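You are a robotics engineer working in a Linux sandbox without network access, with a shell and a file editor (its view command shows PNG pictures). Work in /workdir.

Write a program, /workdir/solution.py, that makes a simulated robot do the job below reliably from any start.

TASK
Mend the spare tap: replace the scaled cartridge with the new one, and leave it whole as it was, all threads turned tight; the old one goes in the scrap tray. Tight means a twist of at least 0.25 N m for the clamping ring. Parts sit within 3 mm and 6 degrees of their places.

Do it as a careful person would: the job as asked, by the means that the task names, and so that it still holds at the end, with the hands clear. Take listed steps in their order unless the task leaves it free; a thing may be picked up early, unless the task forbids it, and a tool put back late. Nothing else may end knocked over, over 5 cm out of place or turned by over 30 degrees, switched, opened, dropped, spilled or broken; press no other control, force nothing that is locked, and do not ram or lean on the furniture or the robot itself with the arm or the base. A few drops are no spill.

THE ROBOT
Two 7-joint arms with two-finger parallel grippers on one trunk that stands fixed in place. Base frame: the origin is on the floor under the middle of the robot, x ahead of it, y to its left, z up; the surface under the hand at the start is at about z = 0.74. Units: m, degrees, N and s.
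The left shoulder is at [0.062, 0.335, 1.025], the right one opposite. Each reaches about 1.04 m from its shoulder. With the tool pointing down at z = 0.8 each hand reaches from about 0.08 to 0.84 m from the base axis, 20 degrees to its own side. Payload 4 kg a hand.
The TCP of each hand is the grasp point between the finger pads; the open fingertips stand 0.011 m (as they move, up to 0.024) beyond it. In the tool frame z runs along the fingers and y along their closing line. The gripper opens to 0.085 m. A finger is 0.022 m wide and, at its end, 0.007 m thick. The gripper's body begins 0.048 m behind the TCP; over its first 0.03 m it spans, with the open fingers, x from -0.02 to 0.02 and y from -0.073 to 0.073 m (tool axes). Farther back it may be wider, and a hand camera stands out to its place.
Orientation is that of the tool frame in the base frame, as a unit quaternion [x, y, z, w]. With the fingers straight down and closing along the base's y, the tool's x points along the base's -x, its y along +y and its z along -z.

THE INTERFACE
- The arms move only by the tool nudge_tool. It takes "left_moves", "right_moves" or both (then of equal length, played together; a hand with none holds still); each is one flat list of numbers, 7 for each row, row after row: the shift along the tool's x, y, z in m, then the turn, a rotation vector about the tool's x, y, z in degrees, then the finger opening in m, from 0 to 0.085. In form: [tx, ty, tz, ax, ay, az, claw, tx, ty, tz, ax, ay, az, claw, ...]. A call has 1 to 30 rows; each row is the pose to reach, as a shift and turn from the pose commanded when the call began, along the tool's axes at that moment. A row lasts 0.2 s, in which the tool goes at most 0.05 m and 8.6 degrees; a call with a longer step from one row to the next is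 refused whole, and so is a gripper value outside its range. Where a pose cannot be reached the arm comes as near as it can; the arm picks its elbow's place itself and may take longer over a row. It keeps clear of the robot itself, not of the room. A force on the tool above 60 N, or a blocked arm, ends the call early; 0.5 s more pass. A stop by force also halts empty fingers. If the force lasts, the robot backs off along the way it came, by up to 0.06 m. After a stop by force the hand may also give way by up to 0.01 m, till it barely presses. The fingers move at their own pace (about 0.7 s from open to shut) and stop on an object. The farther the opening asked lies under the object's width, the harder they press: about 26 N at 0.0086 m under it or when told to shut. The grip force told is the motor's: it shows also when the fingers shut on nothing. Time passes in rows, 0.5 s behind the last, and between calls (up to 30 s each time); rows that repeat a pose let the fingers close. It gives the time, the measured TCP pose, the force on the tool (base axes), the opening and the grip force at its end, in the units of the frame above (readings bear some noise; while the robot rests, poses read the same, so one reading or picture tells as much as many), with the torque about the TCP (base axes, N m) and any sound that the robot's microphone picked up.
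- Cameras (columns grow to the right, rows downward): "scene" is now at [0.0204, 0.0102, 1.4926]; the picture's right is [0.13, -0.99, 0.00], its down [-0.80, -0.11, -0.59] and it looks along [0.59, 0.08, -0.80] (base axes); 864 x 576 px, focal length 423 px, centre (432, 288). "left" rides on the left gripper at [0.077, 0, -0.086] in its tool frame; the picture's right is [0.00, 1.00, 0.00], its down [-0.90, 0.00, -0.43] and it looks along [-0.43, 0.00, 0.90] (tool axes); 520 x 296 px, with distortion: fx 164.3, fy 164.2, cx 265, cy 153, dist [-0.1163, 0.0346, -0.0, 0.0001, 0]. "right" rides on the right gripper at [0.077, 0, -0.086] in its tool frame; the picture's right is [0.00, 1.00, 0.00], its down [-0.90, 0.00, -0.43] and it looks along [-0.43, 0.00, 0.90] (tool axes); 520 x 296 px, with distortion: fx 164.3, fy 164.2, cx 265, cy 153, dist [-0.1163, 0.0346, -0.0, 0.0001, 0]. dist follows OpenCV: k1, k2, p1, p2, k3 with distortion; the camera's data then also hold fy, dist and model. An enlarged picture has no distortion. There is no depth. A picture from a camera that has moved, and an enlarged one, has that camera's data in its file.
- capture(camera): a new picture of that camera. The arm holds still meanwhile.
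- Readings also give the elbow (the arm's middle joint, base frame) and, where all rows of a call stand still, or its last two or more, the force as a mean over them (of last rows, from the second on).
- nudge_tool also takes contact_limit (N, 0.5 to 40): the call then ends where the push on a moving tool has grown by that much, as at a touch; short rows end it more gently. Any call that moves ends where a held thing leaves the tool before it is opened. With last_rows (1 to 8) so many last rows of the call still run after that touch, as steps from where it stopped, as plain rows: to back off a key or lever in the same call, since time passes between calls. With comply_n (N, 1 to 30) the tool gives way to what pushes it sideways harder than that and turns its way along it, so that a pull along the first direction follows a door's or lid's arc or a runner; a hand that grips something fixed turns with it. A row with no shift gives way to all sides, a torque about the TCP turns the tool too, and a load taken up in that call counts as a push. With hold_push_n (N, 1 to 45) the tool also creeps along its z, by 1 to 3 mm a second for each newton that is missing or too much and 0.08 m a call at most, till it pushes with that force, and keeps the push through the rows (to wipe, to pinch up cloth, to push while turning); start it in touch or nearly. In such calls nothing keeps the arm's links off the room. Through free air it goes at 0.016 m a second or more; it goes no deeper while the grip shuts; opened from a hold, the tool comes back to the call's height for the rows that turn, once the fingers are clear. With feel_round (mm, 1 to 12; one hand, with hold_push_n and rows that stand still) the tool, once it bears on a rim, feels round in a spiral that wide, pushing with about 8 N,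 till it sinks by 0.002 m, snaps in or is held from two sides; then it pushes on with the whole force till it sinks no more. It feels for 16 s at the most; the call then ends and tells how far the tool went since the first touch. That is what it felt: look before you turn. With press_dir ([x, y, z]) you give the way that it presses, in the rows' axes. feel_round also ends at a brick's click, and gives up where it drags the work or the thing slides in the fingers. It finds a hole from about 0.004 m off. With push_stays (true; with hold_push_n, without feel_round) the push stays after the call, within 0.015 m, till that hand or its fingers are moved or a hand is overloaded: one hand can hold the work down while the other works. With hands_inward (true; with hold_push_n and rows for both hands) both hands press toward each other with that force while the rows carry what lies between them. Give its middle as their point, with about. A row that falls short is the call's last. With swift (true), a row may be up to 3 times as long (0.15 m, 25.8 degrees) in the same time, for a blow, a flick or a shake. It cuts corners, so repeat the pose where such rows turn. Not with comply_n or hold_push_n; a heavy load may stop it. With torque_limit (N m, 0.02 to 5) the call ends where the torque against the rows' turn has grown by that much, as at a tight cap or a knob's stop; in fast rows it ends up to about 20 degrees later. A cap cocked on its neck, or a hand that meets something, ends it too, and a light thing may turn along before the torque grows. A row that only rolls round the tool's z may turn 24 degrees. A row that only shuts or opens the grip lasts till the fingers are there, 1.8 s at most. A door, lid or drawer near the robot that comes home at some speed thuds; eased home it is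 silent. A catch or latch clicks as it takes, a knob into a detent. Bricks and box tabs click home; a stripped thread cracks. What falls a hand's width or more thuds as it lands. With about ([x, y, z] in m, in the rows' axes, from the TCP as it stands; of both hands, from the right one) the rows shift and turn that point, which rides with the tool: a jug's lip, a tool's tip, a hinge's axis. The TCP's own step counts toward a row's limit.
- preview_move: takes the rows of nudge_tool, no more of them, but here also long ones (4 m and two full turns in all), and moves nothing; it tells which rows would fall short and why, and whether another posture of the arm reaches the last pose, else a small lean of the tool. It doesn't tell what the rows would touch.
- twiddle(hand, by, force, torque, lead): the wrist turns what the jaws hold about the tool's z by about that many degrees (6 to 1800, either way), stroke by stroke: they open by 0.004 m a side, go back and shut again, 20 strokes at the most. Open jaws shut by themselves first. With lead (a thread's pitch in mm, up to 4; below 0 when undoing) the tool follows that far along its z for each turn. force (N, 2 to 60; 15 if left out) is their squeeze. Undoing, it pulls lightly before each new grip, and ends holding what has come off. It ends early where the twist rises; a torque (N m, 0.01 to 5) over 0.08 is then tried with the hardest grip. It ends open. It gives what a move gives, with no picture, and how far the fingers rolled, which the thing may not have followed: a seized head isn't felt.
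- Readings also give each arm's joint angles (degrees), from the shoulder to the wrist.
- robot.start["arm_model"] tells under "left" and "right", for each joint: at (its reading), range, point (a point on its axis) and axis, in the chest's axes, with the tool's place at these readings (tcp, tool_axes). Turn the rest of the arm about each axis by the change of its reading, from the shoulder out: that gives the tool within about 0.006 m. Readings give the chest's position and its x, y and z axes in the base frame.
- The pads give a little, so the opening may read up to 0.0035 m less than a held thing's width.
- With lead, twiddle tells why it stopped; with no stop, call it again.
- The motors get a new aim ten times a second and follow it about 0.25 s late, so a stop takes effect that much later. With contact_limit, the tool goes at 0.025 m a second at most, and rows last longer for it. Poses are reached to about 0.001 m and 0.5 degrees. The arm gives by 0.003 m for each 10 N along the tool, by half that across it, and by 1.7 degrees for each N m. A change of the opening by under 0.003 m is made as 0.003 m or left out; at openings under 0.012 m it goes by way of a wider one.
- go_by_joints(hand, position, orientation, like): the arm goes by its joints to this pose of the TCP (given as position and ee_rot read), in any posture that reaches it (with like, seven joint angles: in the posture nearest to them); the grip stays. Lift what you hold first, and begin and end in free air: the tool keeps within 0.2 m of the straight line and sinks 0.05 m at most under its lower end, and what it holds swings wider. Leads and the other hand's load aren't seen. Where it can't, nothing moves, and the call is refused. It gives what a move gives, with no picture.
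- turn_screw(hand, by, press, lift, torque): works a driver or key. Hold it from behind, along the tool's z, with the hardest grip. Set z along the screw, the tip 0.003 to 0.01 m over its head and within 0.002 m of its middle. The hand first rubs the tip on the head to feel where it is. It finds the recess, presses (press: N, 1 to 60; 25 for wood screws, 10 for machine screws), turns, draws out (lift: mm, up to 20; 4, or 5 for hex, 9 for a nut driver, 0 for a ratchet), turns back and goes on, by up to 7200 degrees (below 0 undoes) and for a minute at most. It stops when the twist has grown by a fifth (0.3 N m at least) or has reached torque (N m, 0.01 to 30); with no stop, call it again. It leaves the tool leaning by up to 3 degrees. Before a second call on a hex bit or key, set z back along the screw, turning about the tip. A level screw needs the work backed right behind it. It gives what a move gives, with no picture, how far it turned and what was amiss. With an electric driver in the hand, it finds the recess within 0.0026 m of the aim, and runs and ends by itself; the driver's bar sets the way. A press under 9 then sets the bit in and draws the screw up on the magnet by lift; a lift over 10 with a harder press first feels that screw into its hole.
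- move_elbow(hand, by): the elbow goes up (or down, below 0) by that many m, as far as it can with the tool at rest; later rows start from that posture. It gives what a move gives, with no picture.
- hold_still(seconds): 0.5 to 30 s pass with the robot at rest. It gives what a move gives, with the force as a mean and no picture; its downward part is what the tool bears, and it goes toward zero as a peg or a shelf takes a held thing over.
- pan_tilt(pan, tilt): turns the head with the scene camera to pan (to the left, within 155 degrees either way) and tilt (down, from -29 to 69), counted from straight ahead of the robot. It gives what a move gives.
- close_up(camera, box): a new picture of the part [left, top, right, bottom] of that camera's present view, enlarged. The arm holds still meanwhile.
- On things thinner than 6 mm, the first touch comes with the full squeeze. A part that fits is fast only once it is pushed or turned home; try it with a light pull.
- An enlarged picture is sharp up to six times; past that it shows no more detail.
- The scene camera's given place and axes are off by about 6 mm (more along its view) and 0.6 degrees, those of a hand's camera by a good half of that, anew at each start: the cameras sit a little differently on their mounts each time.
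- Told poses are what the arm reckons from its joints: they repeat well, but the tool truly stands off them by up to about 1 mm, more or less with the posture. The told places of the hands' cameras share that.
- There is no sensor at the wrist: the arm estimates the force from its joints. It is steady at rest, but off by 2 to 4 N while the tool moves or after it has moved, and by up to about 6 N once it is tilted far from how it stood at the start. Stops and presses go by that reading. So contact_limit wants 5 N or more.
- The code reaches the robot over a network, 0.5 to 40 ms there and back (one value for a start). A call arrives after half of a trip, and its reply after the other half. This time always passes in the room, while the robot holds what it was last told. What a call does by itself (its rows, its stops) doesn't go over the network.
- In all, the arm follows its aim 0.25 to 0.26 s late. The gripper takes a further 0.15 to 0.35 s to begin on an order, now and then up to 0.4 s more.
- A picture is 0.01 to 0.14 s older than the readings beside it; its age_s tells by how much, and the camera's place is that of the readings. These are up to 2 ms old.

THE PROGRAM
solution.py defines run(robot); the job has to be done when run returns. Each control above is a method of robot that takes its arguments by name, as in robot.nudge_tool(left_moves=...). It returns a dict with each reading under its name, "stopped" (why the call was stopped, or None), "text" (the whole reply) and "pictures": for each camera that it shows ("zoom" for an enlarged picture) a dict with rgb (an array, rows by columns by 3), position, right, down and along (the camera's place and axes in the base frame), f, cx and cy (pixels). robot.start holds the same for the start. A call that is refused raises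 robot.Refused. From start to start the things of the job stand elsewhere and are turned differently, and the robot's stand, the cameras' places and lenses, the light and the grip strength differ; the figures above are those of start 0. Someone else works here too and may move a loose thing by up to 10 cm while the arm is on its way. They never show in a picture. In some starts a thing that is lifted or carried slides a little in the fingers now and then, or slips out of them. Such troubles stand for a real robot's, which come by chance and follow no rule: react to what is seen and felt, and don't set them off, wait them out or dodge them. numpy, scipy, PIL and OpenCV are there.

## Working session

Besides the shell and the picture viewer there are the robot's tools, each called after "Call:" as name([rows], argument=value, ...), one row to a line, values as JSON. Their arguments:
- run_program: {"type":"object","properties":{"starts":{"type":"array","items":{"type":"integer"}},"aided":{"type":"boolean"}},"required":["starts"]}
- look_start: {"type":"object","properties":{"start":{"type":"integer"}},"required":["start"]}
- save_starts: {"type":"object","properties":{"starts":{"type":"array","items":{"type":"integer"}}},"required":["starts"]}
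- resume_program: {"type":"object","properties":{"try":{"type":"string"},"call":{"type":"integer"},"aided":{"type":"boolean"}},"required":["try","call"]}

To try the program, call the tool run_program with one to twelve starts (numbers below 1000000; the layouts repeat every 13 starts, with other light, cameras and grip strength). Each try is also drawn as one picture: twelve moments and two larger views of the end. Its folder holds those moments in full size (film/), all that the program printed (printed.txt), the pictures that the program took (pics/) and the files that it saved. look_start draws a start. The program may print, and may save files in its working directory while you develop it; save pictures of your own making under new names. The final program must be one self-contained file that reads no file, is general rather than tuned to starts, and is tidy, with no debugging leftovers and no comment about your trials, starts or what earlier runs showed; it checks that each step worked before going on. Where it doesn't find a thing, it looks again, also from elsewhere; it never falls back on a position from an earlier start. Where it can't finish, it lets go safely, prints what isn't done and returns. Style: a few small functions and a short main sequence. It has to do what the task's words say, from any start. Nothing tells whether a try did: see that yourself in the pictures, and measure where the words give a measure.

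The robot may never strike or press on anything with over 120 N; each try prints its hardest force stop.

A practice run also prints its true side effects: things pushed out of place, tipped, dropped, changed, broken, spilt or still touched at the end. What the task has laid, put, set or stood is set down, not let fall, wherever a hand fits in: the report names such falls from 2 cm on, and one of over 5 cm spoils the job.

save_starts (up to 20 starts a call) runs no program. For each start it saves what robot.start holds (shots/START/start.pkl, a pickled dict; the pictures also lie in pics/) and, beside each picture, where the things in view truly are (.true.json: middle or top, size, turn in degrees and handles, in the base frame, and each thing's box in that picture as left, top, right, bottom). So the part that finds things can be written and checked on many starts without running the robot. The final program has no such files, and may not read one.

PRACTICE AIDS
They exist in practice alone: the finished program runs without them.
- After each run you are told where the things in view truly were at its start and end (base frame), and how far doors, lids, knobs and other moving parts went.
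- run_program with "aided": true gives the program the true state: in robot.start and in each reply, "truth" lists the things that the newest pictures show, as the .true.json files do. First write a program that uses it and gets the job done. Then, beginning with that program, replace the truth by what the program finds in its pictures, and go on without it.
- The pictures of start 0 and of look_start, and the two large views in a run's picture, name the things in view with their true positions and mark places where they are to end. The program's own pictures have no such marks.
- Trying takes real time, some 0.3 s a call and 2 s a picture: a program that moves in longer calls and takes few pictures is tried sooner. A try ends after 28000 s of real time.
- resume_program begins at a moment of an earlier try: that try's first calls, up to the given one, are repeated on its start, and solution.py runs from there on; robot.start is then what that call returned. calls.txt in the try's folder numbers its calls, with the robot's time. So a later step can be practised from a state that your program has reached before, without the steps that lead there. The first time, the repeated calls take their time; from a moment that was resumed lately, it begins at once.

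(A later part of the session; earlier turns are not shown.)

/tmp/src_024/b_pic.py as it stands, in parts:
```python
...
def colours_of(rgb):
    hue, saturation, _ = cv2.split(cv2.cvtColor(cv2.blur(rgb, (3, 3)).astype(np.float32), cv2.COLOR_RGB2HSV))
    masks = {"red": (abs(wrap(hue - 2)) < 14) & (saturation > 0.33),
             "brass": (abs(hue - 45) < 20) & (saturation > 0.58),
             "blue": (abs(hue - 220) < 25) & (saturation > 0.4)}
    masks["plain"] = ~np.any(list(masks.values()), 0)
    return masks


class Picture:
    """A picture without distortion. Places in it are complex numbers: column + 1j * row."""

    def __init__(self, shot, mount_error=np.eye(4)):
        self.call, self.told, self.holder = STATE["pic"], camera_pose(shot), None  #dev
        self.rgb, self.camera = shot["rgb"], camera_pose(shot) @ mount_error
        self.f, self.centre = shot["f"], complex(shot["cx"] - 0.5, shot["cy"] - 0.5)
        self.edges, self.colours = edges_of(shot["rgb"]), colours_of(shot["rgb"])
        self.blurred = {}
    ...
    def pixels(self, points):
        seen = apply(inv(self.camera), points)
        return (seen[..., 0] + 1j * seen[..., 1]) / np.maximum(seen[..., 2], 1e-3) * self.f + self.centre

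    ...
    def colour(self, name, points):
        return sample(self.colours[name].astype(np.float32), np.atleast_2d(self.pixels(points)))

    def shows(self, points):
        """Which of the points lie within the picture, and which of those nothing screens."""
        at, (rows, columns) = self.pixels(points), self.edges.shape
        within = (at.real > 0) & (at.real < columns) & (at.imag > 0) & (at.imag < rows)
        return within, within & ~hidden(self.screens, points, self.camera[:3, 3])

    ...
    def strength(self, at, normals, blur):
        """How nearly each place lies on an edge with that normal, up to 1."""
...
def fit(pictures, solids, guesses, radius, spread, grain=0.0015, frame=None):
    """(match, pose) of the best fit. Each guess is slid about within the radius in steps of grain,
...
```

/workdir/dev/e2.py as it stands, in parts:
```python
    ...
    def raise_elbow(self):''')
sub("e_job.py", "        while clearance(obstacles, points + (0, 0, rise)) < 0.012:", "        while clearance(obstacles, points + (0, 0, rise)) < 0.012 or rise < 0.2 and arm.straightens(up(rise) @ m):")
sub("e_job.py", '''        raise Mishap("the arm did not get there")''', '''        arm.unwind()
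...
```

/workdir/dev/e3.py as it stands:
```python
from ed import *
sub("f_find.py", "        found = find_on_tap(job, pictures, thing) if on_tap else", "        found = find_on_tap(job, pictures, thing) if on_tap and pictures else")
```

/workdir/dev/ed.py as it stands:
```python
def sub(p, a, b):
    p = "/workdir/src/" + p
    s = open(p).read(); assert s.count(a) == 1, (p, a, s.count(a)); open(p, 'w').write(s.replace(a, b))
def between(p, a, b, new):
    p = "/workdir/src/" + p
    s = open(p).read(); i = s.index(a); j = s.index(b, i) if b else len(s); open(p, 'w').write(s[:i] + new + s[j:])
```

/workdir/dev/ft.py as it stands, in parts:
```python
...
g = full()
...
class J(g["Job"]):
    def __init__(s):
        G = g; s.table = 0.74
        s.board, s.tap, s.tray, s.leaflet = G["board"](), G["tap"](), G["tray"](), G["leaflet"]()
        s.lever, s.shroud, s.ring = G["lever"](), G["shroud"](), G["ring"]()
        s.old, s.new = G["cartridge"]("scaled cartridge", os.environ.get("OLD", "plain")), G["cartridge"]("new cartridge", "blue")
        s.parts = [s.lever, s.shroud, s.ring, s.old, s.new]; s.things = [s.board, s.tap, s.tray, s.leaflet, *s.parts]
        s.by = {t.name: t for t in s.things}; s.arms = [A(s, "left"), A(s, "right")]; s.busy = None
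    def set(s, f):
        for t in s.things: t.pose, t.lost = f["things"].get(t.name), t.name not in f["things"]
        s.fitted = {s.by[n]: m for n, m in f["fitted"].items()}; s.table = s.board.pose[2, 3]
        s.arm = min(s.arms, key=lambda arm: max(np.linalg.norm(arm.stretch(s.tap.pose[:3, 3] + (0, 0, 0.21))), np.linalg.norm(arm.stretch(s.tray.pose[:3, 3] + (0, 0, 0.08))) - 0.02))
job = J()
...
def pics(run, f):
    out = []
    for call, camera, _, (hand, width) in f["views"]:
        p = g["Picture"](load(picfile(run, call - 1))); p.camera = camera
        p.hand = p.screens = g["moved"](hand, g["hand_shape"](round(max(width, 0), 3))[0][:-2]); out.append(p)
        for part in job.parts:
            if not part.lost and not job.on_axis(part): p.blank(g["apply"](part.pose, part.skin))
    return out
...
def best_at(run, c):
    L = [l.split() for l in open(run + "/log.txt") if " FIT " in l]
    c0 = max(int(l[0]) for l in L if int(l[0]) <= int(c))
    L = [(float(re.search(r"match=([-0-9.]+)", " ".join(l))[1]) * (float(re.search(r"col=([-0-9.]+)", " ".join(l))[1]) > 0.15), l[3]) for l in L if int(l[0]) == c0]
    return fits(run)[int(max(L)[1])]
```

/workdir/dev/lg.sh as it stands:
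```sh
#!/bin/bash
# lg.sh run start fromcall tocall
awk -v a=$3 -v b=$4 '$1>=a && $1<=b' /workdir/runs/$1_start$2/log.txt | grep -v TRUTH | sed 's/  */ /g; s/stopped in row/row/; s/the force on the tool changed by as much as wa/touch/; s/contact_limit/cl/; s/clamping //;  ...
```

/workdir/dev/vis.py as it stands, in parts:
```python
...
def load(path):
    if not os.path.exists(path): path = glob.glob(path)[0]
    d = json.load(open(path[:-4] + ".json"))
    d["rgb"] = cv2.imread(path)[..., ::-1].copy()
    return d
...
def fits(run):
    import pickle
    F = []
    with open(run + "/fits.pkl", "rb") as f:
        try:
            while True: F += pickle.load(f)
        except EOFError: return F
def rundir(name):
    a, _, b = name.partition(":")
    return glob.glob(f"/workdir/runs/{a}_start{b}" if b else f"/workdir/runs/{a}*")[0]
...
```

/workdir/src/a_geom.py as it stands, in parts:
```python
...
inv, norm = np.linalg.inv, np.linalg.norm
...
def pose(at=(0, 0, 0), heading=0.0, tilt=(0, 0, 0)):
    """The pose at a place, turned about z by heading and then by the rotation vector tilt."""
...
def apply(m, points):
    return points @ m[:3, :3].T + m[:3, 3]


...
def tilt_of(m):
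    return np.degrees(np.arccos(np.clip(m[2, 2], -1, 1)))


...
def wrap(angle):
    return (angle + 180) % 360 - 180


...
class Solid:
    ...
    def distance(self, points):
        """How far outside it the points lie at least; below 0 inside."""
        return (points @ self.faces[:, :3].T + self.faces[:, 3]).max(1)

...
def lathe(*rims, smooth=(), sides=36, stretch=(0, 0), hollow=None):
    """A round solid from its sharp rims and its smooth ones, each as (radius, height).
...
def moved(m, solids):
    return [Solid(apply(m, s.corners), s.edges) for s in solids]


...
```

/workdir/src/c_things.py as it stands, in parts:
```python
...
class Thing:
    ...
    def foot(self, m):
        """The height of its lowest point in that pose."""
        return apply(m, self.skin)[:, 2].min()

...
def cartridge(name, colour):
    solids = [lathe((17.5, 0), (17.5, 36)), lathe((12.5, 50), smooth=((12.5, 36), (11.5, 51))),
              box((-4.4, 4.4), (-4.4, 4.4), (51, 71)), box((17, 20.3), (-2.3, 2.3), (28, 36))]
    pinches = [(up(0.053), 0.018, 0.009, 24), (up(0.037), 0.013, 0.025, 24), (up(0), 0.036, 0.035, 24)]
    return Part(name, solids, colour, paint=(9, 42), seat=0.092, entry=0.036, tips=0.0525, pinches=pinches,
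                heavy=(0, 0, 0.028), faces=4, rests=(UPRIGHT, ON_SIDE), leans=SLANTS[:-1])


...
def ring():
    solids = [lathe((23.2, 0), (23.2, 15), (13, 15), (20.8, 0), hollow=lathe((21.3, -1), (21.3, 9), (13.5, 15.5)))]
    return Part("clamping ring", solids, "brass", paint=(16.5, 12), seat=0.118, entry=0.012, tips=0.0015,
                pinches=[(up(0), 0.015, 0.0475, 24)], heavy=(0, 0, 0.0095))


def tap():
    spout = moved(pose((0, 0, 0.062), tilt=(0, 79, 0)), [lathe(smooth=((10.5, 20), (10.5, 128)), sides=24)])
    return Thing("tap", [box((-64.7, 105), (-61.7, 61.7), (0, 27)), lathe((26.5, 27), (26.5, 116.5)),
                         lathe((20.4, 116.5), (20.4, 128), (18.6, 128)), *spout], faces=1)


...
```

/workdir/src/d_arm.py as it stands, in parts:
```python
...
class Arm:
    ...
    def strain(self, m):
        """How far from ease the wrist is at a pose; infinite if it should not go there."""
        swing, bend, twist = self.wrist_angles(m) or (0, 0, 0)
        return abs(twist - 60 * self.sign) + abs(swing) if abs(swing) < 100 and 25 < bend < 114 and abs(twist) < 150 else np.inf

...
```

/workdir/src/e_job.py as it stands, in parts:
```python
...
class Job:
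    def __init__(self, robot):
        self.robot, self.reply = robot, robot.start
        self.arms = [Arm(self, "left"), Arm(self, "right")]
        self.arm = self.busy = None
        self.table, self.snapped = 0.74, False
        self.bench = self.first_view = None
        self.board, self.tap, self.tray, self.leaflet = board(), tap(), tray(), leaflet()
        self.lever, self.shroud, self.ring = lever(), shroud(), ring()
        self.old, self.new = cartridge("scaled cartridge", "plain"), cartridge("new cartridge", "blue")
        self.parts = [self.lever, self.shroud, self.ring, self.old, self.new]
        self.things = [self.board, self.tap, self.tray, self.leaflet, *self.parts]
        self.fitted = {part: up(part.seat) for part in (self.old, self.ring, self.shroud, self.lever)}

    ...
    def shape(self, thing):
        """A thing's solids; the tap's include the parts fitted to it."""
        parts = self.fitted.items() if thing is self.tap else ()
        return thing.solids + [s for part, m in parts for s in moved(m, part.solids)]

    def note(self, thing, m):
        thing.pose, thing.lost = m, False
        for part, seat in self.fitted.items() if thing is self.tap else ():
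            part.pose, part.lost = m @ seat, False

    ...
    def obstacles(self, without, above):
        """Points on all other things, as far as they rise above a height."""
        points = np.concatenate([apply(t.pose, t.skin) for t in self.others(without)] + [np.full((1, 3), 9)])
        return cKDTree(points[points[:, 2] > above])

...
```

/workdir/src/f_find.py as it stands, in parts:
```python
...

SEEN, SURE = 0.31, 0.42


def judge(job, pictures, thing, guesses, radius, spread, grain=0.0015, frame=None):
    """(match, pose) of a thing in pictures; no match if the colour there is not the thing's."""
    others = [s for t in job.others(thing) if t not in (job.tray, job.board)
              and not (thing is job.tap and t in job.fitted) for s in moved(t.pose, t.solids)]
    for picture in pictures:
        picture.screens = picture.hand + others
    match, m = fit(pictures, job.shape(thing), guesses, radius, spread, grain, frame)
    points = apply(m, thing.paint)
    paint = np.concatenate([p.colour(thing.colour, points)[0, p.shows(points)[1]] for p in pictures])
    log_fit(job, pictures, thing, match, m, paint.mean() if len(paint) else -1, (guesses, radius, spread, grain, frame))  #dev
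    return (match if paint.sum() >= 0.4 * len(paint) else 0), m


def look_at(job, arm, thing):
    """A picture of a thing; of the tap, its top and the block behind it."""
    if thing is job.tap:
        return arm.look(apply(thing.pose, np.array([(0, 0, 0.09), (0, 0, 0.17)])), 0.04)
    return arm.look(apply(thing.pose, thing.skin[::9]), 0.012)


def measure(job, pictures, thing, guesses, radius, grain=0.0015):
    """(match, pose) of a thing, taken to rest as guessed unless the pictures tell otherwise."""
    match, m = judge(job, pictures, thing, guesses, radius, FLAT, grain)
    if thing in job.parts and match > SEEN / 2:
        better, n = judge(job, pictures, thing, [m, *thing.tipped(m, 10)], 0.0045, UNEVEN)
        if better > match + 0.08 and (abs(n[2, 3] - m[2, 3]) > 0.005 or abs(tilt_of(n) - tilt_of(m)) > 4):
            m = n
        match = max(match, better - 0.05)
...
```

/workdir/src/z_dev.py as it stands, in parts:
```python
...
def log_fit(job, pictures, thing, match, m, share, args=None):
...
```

View /workdir/runs/025_start43/film.png

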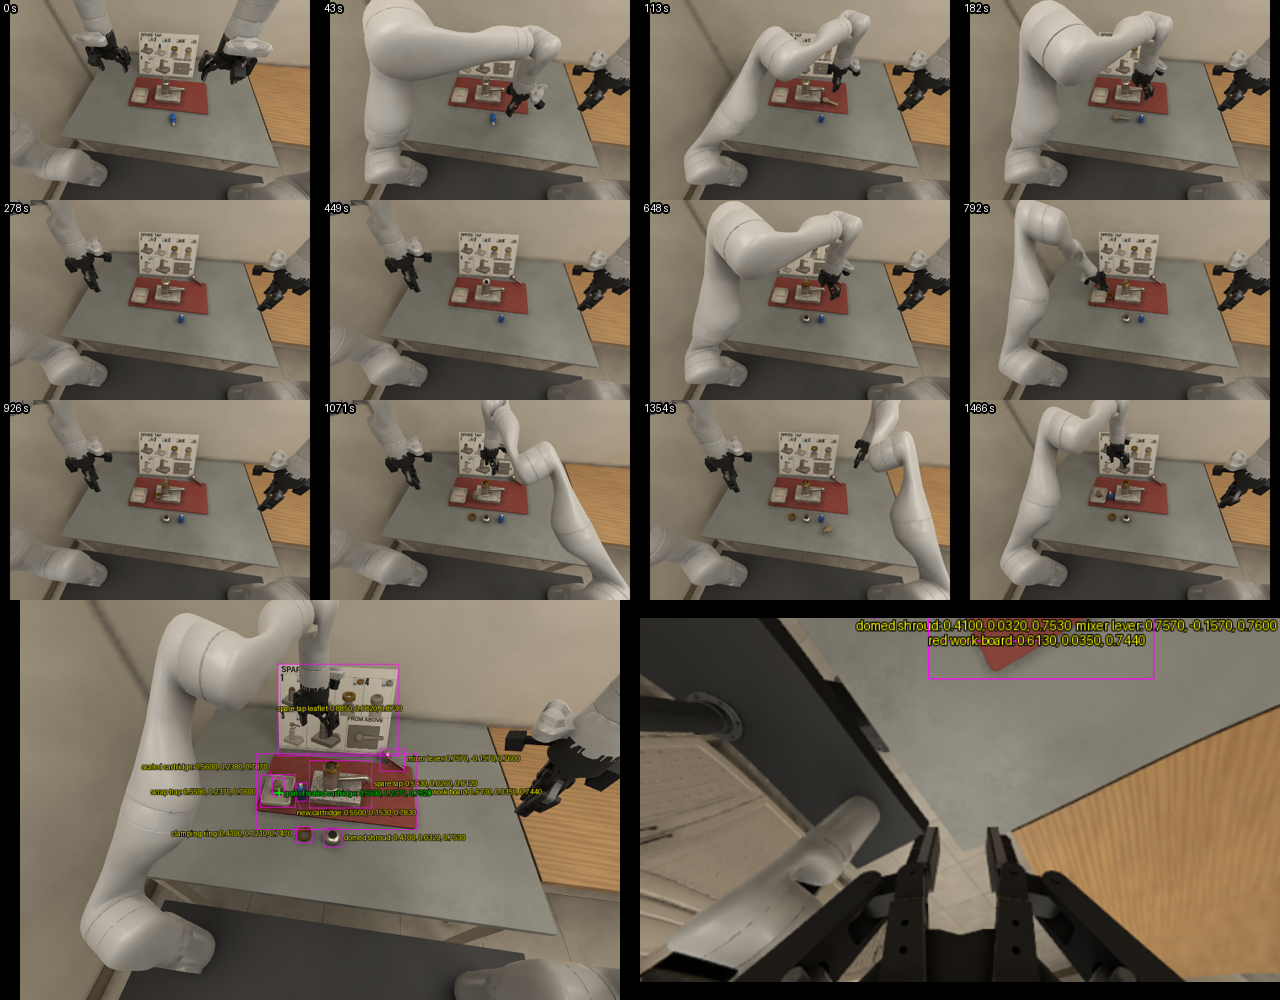

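```bash
cd /workdir/dev && export OMP_NUM_THREADS=1; W=200 ./lg.sh 025 40 200 211 | grep -v FIT;  W=200 ./lg.sh 025 45 100 290 | grep -E "FOUND|MISH|set down|'cl': 8|cl': 10" | cut -c1-150; python3 gt.py 025:46:81 025:40:201
```

```text
 200 373.9 l p=[0.6199 0.206 0.9746] h=-30.3 tilt=0.4 err=[ 0.3 0.3 -0.1] F=[-0.8, 0.6, 0.9] Tz=-0.23 w=0.0852 wr=31 q56=-20,81 
 202 374.9 FOUND shroud views 3 at [0.5334 0.2555 0.7667] match 0.69 [0.5296 0.2515 0.7652] tilt 180 TRUE [0.529, 0.25, 0.765] tilt 180
 203 388.9 l p=[0.5478 0.2328 0.8552] h=-44.9 tilt=30.0 err=[-0.1 -0.3 0.6] F=[1.5, 1.0, 1.7] Tz=-0.21 w=0.0732 wr=38 q56=-8,91 
 206 391.3 l p=[0.5464 0.2336 0.8198] h=-45.0 tilt=30.4 err=[ 0.8 0.1 -0.4] F=[1.9, 1.2, 2.3] Tz=0.02 w=0.0732 wr=37 q56=-8,88 
 207 393.6 l p=[0.5329 0.2465 0.7897] h=-45.1 tilt=29.9 err=[-0.3 0.6 -0.2] F=[2.0, 0.0, 1.5] Tz=0.03 w=0.0732 wr=38 q56=-9,81 {'cl': 8} 
 208 395.4 l p=[0.5331 0.246 0.79 ] h=-45.1 tilt=29.9 err= F=[2.1, -0.1, 1.2] Tz=-0.02 w=0.054 wr=38 q56=-9,81 
 209 398.4 l p=[0.5489 0.2306 0.8295] h=-45.1 tilt=29.9 err=[-0.2 0.4 0.5] F=[1.4, 2.2, 0.3] Tz=-0.01 w=0.054 wr=38 q56=-9,89 {'cl': 10} 
 210 398.4 FAILED shroud: there is no free place for the shroud; true [0.545, 0.234, 0.805] yaw 146.0 tilt 180
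 211 400.2 l p=[0.5486 0.2302 0.829 ] h=-45.1 tilt=29.9 err= F=[1.4, 2.3, 0.8] Tz=0.02 w=0.074 wr=38 q56=-9,89 
 103 194.9 FOUND lever views 3 at [ 0.5658 -0.5326 0.7563] match 0.04 [ 0.5781 -0.5617 0.7542] tilt 0 TRUE [0.279, -0.232, 0.753] tilt 180
 112 212.1 FOUND lever views 3 at [ 0.2818 -0.2646 0.7563] match 0.49 [ 0.2803 -0.233 0.7542] tilt 180 TRUE [0.279, -0.232, 0.753] tilt 180
 117 226.8 r p=[ 0.279 -0.1962 0.7714] h=28.6 tilt=29.9 err=[ 0. 0.2 -0. ] F=[1.6, -0.4, 0.6] Tz=-0.04 w=0.064 wr=10 q56=8,53 {'cl': 8} 
 119 231.5 r p=[ 0.2987 -0.1853 0.8107] h=28.6 tilt=29.9 err=[ 0.1 -0. -0. ] F=[0.0, -0.2, -1.0] Tz=-0.11 w=0.0464 wr=9 q56=6,61 {'cl': 10} 
 123 240.0 MISHAP the lever slipped out of the hand
 134 257.2 FOUND lever views 3 at [ 0.3818 -0.1606 0.7563] match 0.62 [ 0.3785 -0.1714 0.7542] tilt 180 TRUE [0.376, -0.17, 0.753] tilt 180
 139 272.2 r p=[ 0.4108 -0.1588 0.7716] h=82.4 tilt=30.0 err=[-0.1 0.1 0.2] F=[0.4, 2.0, 0.2] Tz=-0.09 w=0.0643 wr=-26 q56=22,59 {'cl': 8} 
 141 276.8 r p=[ 0.4137 -0.136 0.8107] h=82.8 tilt=30.0 err=[0.1 0.5 0.1] F=[0.0, 1.8, 0.1] Tz=-0.12 w=0.0467 wr=-28 q56=20,66 {'cl': 10} 
 143 281.1 set down lever high 0.0001
 156 299.8 FOUND lever views 3 at [ 0.3818 -0.1086 0.7563] match 0.64 [ 0.3797 -0.1197 0.7542] tilt 180 TRUE [0.378, -0.118, 0.753] tilt 180
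 161 314.4 r p=[ 0.4142 -0.1111 0.7722] h=76.0 tilt=29.8 err=[ 0.7 -0.5 0.8] F=[1.0, 0.5, -0.7] Tz=-0.12 w=0.0643 wr=-26 q56=13,66 {'cl': 8} 
 163 319.1 r p=[ 0.4192 -0.0884 0.8112] h=76.3 tilt=29.8 err=[-0.2 0.6 -0.2] F=[1.3, -0.4, -1.6] Tz=-0.29 w=0.0464 wr=-26 q56=13,73 {'cl': 10} 
 165 323.6 set down lever high 0.0000
 178 342.5 FOUND lever views 3 at [ 0.3778 -0.0926 0.7563] match 0.61 [ 0.3847 -0.1047 0.7542] tilt 180 TRUE [0.382, -0.104, 0.753] tilt 180
 183 356.6 r p=[ 0.4105 -0.0814 0.7709] h=104.8 tilt=29.9 err=[ 0.6 -0.4 -0.5] F=[1.5, 0.3, 2.4] Tz=-0.27 w=0.0643 wr=-39 q56=21,55 {'cl': 8} 
 185 361.4 r p=[ 0.4039 -0.059 0.8107] h=104.7 tilt=29.9 err=[-0.7 0.3 -0.2] F=[1.7, 0.5, -0.1] Tz=-0.39 w=0.0467 wr=-40 q56=20,62 {'cl': 10} 
 187 365.4 set down lever high 0.0000
 200 384.3 FOUND lever views 3 at [ 0.3818 -0.0606 0.7563] match 0.62 [ 0.3849 -0.075 0.7542] tilt 180 TRUE [0.383, -0.074, 0.753] tilt 180
 205 397.9 r p=[ 0.4109 -0.0508 0.7718] h=106.1 tilt=29.9 err=[ 0.2 -0.3 0.4] F=[0.9, 1.5, 1.4] Tz=-0.22 w=0.0643 wr=-44 q56=15,58 {'cl': 8} 
 207 402.6 r p=[ 0.4044 -0.0285 0.8115] h=106.0 tilt=30.1 err=[-0.4 0.3 0.4] F=[1.8, 1.1, 0.6] Tz=-0.34 w=0.0464 wr=-44 q56=15,65 {'cl': 10} 
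 209 406.9 set down lever high -0.0002
 222 426.3 FOUND lever views 3 at [ 0.3818 -0.0566 0.7563] match 0.63 [ 0.3847 -0.0744 0.7542] tilt 180 TRUE [0.383, -0.074, 0.753] tilt 180
 227 440.0 r p=[ 0.4104 -0.0496 0.7709] h=105.3 tilt=29.9 err=[-0. 0.4 -0.5] F=[1.3, 0.5, 0.3] Tz=-0.24 w=0.0643 wr=-49 q56=8,57 {'cl': 8} 
 229 444.7 r p=[ 0.4041 -0.0282 0.8101] h=105.0 tilt=30.0 err=[ 0. -0.2 -0.3] F=[-0.1, 2.6, 0.3] Tz=-0.28 w=0.0467 wr=-48 q56=9,64 {'cl': 10} 
 231 451.0 set down lever high 0.0006
 244 470.3 FOUND lever views 3 at [ 0.3458 -0.0566 0.7563] match 0.38 [ 0.3242 -0.0682 0.763 ] tilt 90 TRUE [0.324, -0.07, 0.757] tilt 90
 253 486.5 FOUND lever views 3 at [ 0.2818 -0.0806 0.7563] match 0.22 [ 0.317 -0.0781 0.7664] tilt 103 TRUE [0.324, -0.07, 0.757] tilt 90
 262 506.1 FOUND lever views 3 at [ 0.5618 -0.5326 0.7563] match 0.05 [ 0.5639 -0.5629 0.763 ] tilt 90 TRUE [0.324, -0.07, 0.757] tilt 90
 267 520.7 r p=[ 0.3553 -0.0572 0.7761] h=127.6 tilt=5.7 err=[-0.3 -0.7 0. ] F=[0.5, 0.3, 0.7] Tz=-0.02 w=0.0643 wr=-78 q56=11,26 {'cl': 8} 
 269 525.4 r p=[ 0.3566 -0.0606 0.8206] h=127.6 tilt=5.7 err=[-0.6 0.8 -0.4] F=[3.1, 1.6, 1.0] Tz=-0.11 w=0.046 wr=-80 q56=9,34 {'cl': 10} 
 272 532.5 set down lever high 0.0020
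 285 552.0 FOUND lever views 3 at [0.3738 0.0154 0.7563] match 0.58 [0.379 0.016 0.7542] tilt 0 TRUE [0.377, 0.017, 0.753] tilt 0
025:46:81 lever tilt 178 n=1387 1.1+3.2s
025:40:201 shroud tilt 1 n=830 0.7+0.1s left w=0.053 o=0.073 lean 1 room 11.5 tips [0. 0. 2.] -> tilt 0 lean 0 at [ 0.4114 -0.1445  0.7397]
```

View /tmp/m.png

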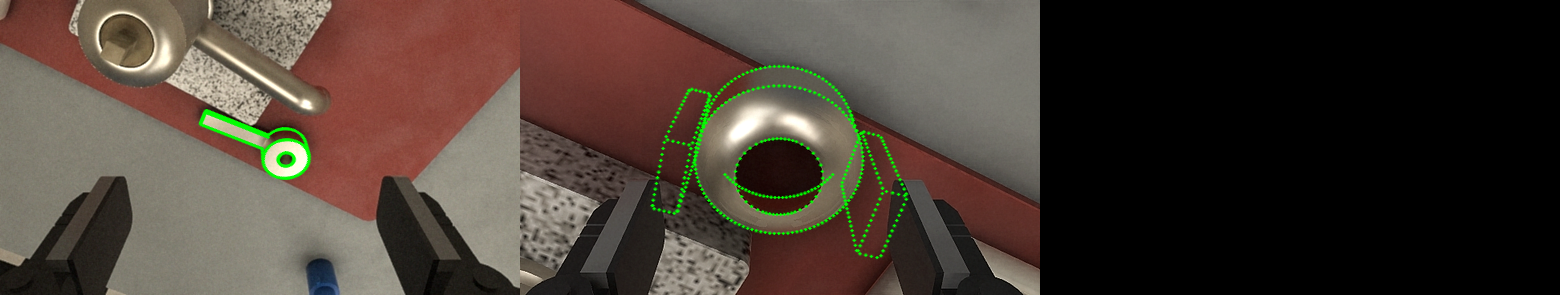

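```bash
cd /workdir/dev && export OMP_NUM_THREADS=1; cat > t2.py <<'E'
from ft import *
import collections
for a in sys.argv[1:]:
    r, s, c = a.split(":"); run = rundir(f"{r}:{s}"); f = best_at(run, c); job.set(f); part = job.by[f["name"]]; job.note(part, f["pose"])
    G = list(g["any_grips"](part)); ob = job.obstacles(part, part.foot(part.pose) + 0.004).data
    apart = np.min([s.distance(g["apply"](np.linalg.inv(part.pose), ob)) for s in part.solids], 0) > 0.002; beside = ob[apart]
    C = collections.Counter()
    for grip, w, p in G:
        hand = part.pose @ grip
        if p == np.inf: C["landing"] += 1; continue
        if min(arm.strain(hand) + arm.strain(hand @ g["up"](-0.045)) for arm in job.arms) == np.inf: C["reach"] += 1; continue
        if g["crowding"](ob, hand, w, w + 0.009) == np.inf: C["crowd"] += 1; continue
        rs = [g["room"](part.solids, sh @ part.pose, beside) for sh in g["way_out"](hand)]
        if min(rs) <= -0.002: C["exit"] += 1; last = rs; continue
        C["ok"] += 1
    print(a, part.name, part.foot(part.pose), C, {t.name: t.pose[:3, 3].round(3) for t in job.things if not t.lost})
E
python3 t2.py 025:46:81 025:43:117 025:40:491
```

```text
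025:46:81 lever 0.7456319696917005 Counter({'crowd': 951, 'reach': 339, 'exit': 81, 'landing': 16}) {'board': array([ 0.661, -0.016,  0.74 ]), 'tap': array([0.643, 0.009, 0.748]), 'scrap tray': array([0.609, 0.179, 0.748]), 'leaflet': array([ 0.661, -0.016,  0.74 ]), 'lever': array([ 0.566, -0.139,  0.772]), 'shroud': array([0.643, 0.009, 0.864]), 'clamping ring': array([0.643, 0.009, 0.866]), 'scaled cartridge': array([0.643, 0.009, 0.84 ]), 'new cartridge': array([ 0.542, -0.161,  0.748])}
025:43:117 lever 0.7394913664409923 Counter({'reach': 139, 'crowd': 73, 'landing': 30}) {'board': array([0.611, 0.033, 0.74 ]), 'tap': array([0.593, 0.059, 0.748]), 'scrap tray': array([0.554, 0.231, 0.748]), 'leaflet': array([0.611, 0.033, 0.74 ]), 'lever': array([ 0.786, -0.136,  0.761]), 'shroud': array([0.593, 0.059, 0.864]), 'clamping ring': array([0.593, 0.059, 0.866]), 'scaled cartridge': array([0.593, 0.059, 0.84 ]), 'new cartridge': array([ 0.412, -0.058,  0.74 ])}
025:40:491 scaled cartridge 0.7364484782056726 Counter({'reach': 546, 'crowd': 466}) {'board': array([0.611, 0.035, 0.74 ]), 'tap': array([0.593, 0.06 , 0.748]), 'scrap tray': array([0.558, 0.233, 0.748]), 'leaflet': array([0.611, 0.035, 0.74 ]), 'lever': array([0.412, 0.066, 0.74 ]), 'scaled cartridge': array([0.76 , 0.047, 0.754]), 'new cartridge': array([ 0.412, -0.054,  0.74 ])}
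```

```bash
cd /workdir/dev && export OMP_NUM_THREADS=1; python3 - <<'E'
import pickle, glob, numpy as np
for p in sorted(glob.glob('/workdir/runs/02[0-5]*/fits.pkl')):
    F = []
    try:
        with open(p,'rb') as f:
            while True: F += pickle.load(f)
    except Exception: pass
    last = {}
    for f in F:
        for n, t in (f.get('all') or {}).items():
            if n in ('new cartridge', 'scrap tray', 'spare tap') and 'centre' in t:
                c = np.array(t['centre'])
                if n in last and np.linalg.norm(c - last[n][0]) > 0.02 and (f['call'] < 75 or n != 'new cartridge') and t.get('tilt') == last[n][2]: print(p.split('/')[3], n, last[n][1], f['call'], last[n][0], c, t.get('tilt'))
                last[n] = (c, f['call'], t.get('tilt'))
E
W=120 ./lg.sh 025 46 14 36 | grep -v "FIT"
```

```text
020_start26 new cartridge 25 38 [ 0.471 -0.118  0.757] [0.512 0.054 0.759] 90
020_start31 new cartridge 27 40 [ 0.556 -0.203  0.783] [ 0.462 -0.027  0.775] 0
021_start17 new cartridge 34 44 [ 0.402 -0.011  0.759] [ 0.423 -0.016  0.759] 90
022_start39 new cartridge 24 27 [ 0.471 -0.117  0.757] [ 0.42  -0.12   0.757] 90
023_start42 spare tap 181 216 [ 0.643 -0.073  0.812] [ 0.438 -0.243  0.804] 0
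023_start47 new cartridge 28 39 [ 0.611 -0.227  0.783] [ 0.46  -0.075  0.775] 0
024_start42 spare tap 117 134 [ 0.643 -0.073  0.812] [ 0.592 -0.046  0.812] 0
024_start46 spare tap 187 205 [ 0.643 -0.023  0.812] [0.588 0.011 0.812] 0
024_start47 new cartridge 31 51 [ 0.611 -0.227  0.783] [ 0.461 -0.015  0.775] 0
024_start47 spare tap 293 309 [ 0.643 -0.023  0.812] [ 0.593 -0.039  0.812] 0
025_start40 new cartridge 32 48 [0.416 0.019 0.756] [ 0.413 -0.082  0.756] 90
025_start46 new cartridge 55 73 [ 0.543 -0.159  0.783] [ 0.437 -0.272  0.775] 0
025_start47 new cartridge 31 51 [ 0.611 -0.227  0.783] [ 0.461 -0.014  0.775] 0
 14 26.2 l p=[0.6424 0.0094 0.9424] h=-89.0 tilt=0.4 err= F=[0.1, 1.9, 0.1] Tz=-0.03 w=0.0201 wr=60 q56=2,89 
 15 27.1 l p=[0.6427 0.0094 0.9866] h=-88.5 tilt=0.1 err=[ 0.4 0.3 -0.8] F=[0.3, 1.6, -0.8] Tz=-0.14 w=0.0201 wr=59 q56=
 16 31.9 l p=[0.3612 0.3309 1.0851] h=-60.3 tilt=0.3 err=[1.2 0.9 0.1] F=[-0.5, 2.1, 0.5] Tz=-0.17 w=0.0201 wr=61 q56=0,
 18 38.1 l p=[ 0.5471 -0.0846 0.9752] h=-90.0 tilt=0.4 err=[ 0.1 -0.4 -0.1] F=[0.7, 0.1, 1.2] Tz=0.05 w=0.0848 wr=47 q56
 21 42.7 l p=[ 0.4452 -0.1603 0.9746] h=179.9 tilt=0.3 err=[-0.5 0.2 -0.7] F=[-0.1, 1.9, 0.2] Tz=0.04 w=0.0848 wr=119 q5
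 24 50.4 l p=[ 0.5832 -0.0811 0.974 ] h=36.7 tilt=0.1 err=[-14.5 -8.4 -1.3] F=[0.0, 0.7, -0.1] Tz=-0.05 w=0.0848 wr=-72 
 25 51.7 l p=[ 0.5982 -0.0724 0.9742] h=60.0 tilt=0.3 err=[ 0.5 0.3 -1.1] F=[0.6, 0.0, -0.6] Tz=0.0 w=0.0848 wr=-93 q56=
 27 52.7 FOUND new views 3 at [ 0.547 -0.1605 0.7653] match 0.60 [ 0.5426 -0.1596 0.7838] tilt 0 TRUE [0.543, -0.159, 0.
 27 52.7 LUG [0.57, 0.31, 0.01, 0.14] heading 53.9 TRUE 144.0-90
 28 61.3 l p=[0.6421 0.0088 0.9564] h=-90.5 tilt=0.2 err=[-0.4 -0.2 0.5] F=[0.4, 1.0, -0.5] Tz=-0.01 w=0.064 wr=61 q56=3
 31 63.4 l p=[0.6432 0.0086 0.9508] h=-90.5 tilt=0.2 err=[ 0.4 -0.3 -0.1] F=[0.5, 1.7, -0.1] Tz=-0.06 w=0.064 wr=61 q56=
 32 65.7 l p=[0.6428 0.0093 0.9154] h=-90.8 tilt=0.2 err=[ 0. 0.4 -0.5] F=[0.4, 1.6, 0.6] Tz=-0.02 w=0.064 wr=61 q56=3,8
 33 67.6 l p=[0.6425 0.0093 0.9162] h=-90.8 tilt=0.2 err= F=[0.2, 1.8, 0.9] Tz=-0.06 w=0.0439 wr=61 q56=3,85 
 34 68.9 l p=[0.6428 0.0096 0.9361] h=-90.8 tilt=0.2 err=[ 0.3 0.3 -0.1] F=[0.9, 2.6, -1.1] Tz=-0.15 w=0.0439 wr=61 q56=
 35 70.7 l p=[ 0.5961 -0.0131 0.9571] h=-90.8 tilt=0.2 err=[-0. -0.1 -0.1] F=[-0.1, 1.9, -0.3] Tz=-0.13 w=0.0439 wr=57 q
```

```bash
cd /workdir/dev && export OMP_NUM_THREADS=1; cat > e4.py <<'E'
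from ed import *
# colours
between("b_pic.py", '    masks = {"red"', "class Picture", '''    masks = {"red": (abs(wrap(hue - 2)) < 14) & (saturation > 0.33),
             "brass": (abs(hue - 45) < 20) & (saturation > np.where(hue > 50, 0.35, 0.58)),
             "blue": (abs(hue - 220) < 25) & (saturation > 0.4)}
    return {**masks, "plain": ~np.any(list(masks.values()), 0), "tan": (abs(hue - 36) < 16) & (abs(saturation - 0.45) < 0.17)}


''')
sub("e_job.py", 'cartridge("scaled cartridge", "plain")', 'cartridge("scaled cartridge", "tan")')
between("f_find.py", "def judge", "def look_at", '''def judge(job, pictures, thing, guesses, radius, spread, grain=0.0015, frame=None):
    """(match, pose) of a thing in pictures. Its colour must show there, and counts if it is a telling one."""
    others = [s for t in job.others(thing) if t not in (job.tray, job.board)
              and not (thing is job.tap and t in job.fitted) for s in moved(t.pose, t.solids)]
    for picture in pictures:
        picture.screens = picture.hand + others
    match, m = fit(pictures, job.shape(thing), guesses, radius, spread, grain, frame)
    points = apply(m, thing.paint)
    paint = np.concatenate([p.colour(thing.colour, points)[0, p.shows(points)[1]] for p in pictures])
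    share = paint.mean() if len(paint) else 0.5
    log_fit(job, pictures, thing, match, m, share, (guesses, radius, spread, grain, frame))  #dev
    if thing.colour == "plain":
        return match * (share >= 0.5), m
    if thing is job.ring and tilt_of(m) < 90:
        match -= max(0, np.mean([roughness(picture, m) for picture in pictures]) - 0.3)
    return (match + 0.1 * share) * (share > 0.15), m


def roughness(picture, m):
    """How much of the way round the ring's flange shows edges, as the ring's inside would."""
    rims = apply(m, np.array([lathe((radius, 15), (radius, 16)).corners[:36] for radius in np.linspace(15.5, 19.5, 7)]))
    normals = picture.normals(rims, np.cross(m[:3, 2], rims - m[:3, 3]) * 50)
    edges = picture.strength(picture.pixels(rims), normals, 1).max(0)
    return np.mean(edges * picture.shows(rims[3])[1])


''')
sub("f_find.py", "SEEN, SURE = 0.31, 0.42", "SEEN, SURE = 0.33, 0.43")
E
python3 e4.py; python3 build.py; sed -i 's/os.environ.get("OLD", "plain")/"tan"/' ft.py; cat > t3.py <<'E'
from ft import *
import glob
for run in sorted(glob.glob("/workdir/runs/02[45]_*")):
    for k, f in enumerate(fits(run)):
        t = f.get("truth")
        if f["name"] == "clamping ring" and t and "centre" in t and f["match"] > 0.35 and g["tilt_of"](f["pose"]) < 60 and np.linalg.norm(f["pose"][:2, 3] - t["centre"][:2]) < 0.01:
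            job.set(f); P = pics(run, f)
            for p in P: p.screens = p.hand + g["moved"](job.tap.pose, job.tap.solids)
            pts = g["apply"](f["pose"], job.ring.paint)
            print(run[-11:], k, "true tilt", t.get("tilt"), "fit", round(g["tilt_of"](f["pose"])), "match %.2f" % f["match"], "rough", np.round([g["roughness"](p, f["pose"]) for p in P], 2), "brass", np.round([p.colour("brass", pts).mean() for p in P], 2))
E
python3 t3.py | awk 'NR%2==0' | sort -k5,5n | cut -c1-140
```

```text
1603 lines
025_start40 101 true tilt 0 fit 1 match 0.60 rough [0.] brass [1.]
025_start40 103 true tilt 0 fit 1 match 0.73 rough [0.03 0.06 0.01] brass [1. 1. 1.]
025_start40 108 true tilt 0 fit 1 match 0.61 rough [0.] brass [1.]
025_start40 110 true tilt 0 fit 1 match 0.69 rough [0.09 0.04 0.06] brass [1. 1. 1.]
025_start40 115 true tilt 0 fit 1 match 0.61 rough [0.] brass [1.]
025_start40 117 true tilt 0 fit 1 match 0.72 rough [0.08 0.03 0.09] brass [1. 1. 1.]
025_start40 122 true tilt 0 fit 1 match 0.61 rough [0.] brass [1.]
025_start40 124 true tilt 0 fit 1 match 0.71 rough [0.09 0.06 0.09] brass [1. 1. 1.]
025_start40 129 true tilt 0 fit 1 match 0.60 rough [0.] brass [1.]
025_start40 82 true tilt 0 fit 2 match 0.60 rough [0.08 0.04 0.22] brass [1. 1. 1.]
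025_start40 87 true tilt 0 fit 1 match 0.61 rough [0.] brass [1.]
025_start40 89 true tilt 0 fit 1 match 0.74 rough [0.03 0.06 0.07] brass [1. 1. 1.]
025_start40 94 true tilt 0 fit 1 match 0.60 rough [0.] brass [1.]
025_start40 96 true tilt 0 fit 1 match 0.72 rough [0.08 0.05 0.07] brass [1. 1. 1.]
025_start42 292 true tilt 0 fit 1 match 0.74 rough [0.08 0.01 0.02] brass [1. 1. 1.]
025_start42 299 true tilt 0 fit 1 match 0.56 rough [0.] brass [0.93]
025_start42 301 true tilt 0 fit 2 match 0.75 rough [0.08 0.04 0.06] brass [1. 0. 1.]
025_start42 306 true tilt 0 fit 0 match 0.62 rough [0.06 0.06 0.02] brass [1. 0. 1.]
025_start42 311 true tilt 0 fit 0 match 0.51 rough [0.] brass [0.53]
025_start42 313 true tilt 0 fit 2 match 0.77 rough [0.07 0.12 0.01] brass [1. 0. 1.]
025_start42 318 true tilt 0 fit 0 match 0.67 rough [0.07 0.03 0.02] brass [1.   0.18 1.  ]
025_start42 324 true tilt 0 fit 0 match 0.52 rough [0.] brass [0.63]
025_start42 326 true tilt 0 fit 2 match 0.72 rough [0.07 0.07 0.03] brass [1. 0. 1.]
025_start42 331 true tilt 0 fit 0 match 0.65 rough [0.09 0.05 0.02] brass [1. 0. 1.]
025_start42 336 true tilt 0 fit 0 match 0.54 rough [0.] brass [0.69]
025_start45 199 true tilt 0 fit 0 match 0.74 rough [0.07 0.03 0.04] brass [1. 1. 1.]
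025_start45 204 true tilt 0 fit 0 match 0.61 rough [0.] brass [1.]
025_start47 166 true tilt 0 fit 0 match 0.56 rough [0.06 0.08 0.09] brass [1.   1.   0.82]
025_start47 172 true tilt 0 fit 0 match 0.61 rough [0.] brass [1.]
025_start47 162 true tilt 21 fit 14 match 0.53 rough [0.14 0.15 0.23] brass [1.   0.89 0.87]
025_start47 164 true tilt 21 fit 20 match 0.69 rough [0.1] brass [0.89]
025_start43 120 true tilt 139 fit 10 match 0.53 rough [0.41 0.55 0.63] brass [1. 1. 1.]
025_start45 182 true tilt 162 fit 8 match 0.52 rough [0.55 0.6  0.59] brass [1.   0.96 0.75]
025_start43 134 true tilt 180 fit 3 match 0.61 rough [0.8  0.65 0.59] brass [1.  0.8 1. ]
025_start43 141 true tilt 180 fit 3 match 0.52 rough [0.] brass [1.]
025_start43 143 true tilt 180 fit 1 match 0.60 rough [0.84 0.65 0.53] brass [1.   0.79 1.  ]
025_start43 150 true tilt 180 fit 3 match 0.53 rough [0.] brass [1.]
025_start43 152 true tilt 180 fit 2 match 0.68 rough [0.83 0.66 0.54] brass [1.   0.81 0.76]
025_start43 158 true tilt 180 fit 0 match 0.50 rough [0.] brass [0.94]
025_start43 160 true tilt 180 fit 1 match 0.65 rough [0.84 0.56 0.71] brass [1.   0.78 0.76]
025_start43 168 true tilt 180 fit 0 match 0.54 rough [0.] brass [0.75]
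025_start45 174 true tilt 180 fit 3 match 0.66 rough [0.9  0.53 0.67] brass [1.   0.58 0.89]
025_start45 180 true tilt 180 fit 1 match 0.51 rough [0.] brass [0.72]
025_start46 100 true tilt 180 fit 0 match 0.51 rough [0.04] brass [0.75]
025_start46 102 true tilt 180 fit 3 match 0.67 rough [0.81 0.56 0.64] brass [1.   0.89 0.92]
025_start46 110 true tilt 180 fit 0 match 0.53 rough [0.01] brass [0.75]
025_start46 112 true tilt 180 fit 1 match 0.70 rough [0.8  0.48 0.6 ] brass [1.   0.78 0.85]
025_start46 117 true tilt 180 fit 17 match 0.42 rough [0.] brass [1.]
025_start46 125 true tilt 180 fit 0 match 0.67 rough [0.11] brass [1.]
025_start46 127 true tilt 180 fit 0 match 0.71 rough [0.] brass [1.]
025_start46 129 true tilt 180 fit 0 match 0.66 rough [0.77 0.49 0.58] brass [1.   0.78 0.81]
025_start46 134 true tilt 180 fit 0 match 0.51 rough [0.] brass [1.]
025_start46 92 true tilt 180 fit 3 match 0.63 rough [0.84 0.53 0.65] brass [1.   0.87 0.9 ]
025_start47 174 true tilt 180 fit 0 match 0.57 rough [0.77 0.6  0.52] brass [1.   0.77 1.  ]
025_start47 181 true tilt 180 fit 0 match 0.45 rough [0.] brass [0.98]
```

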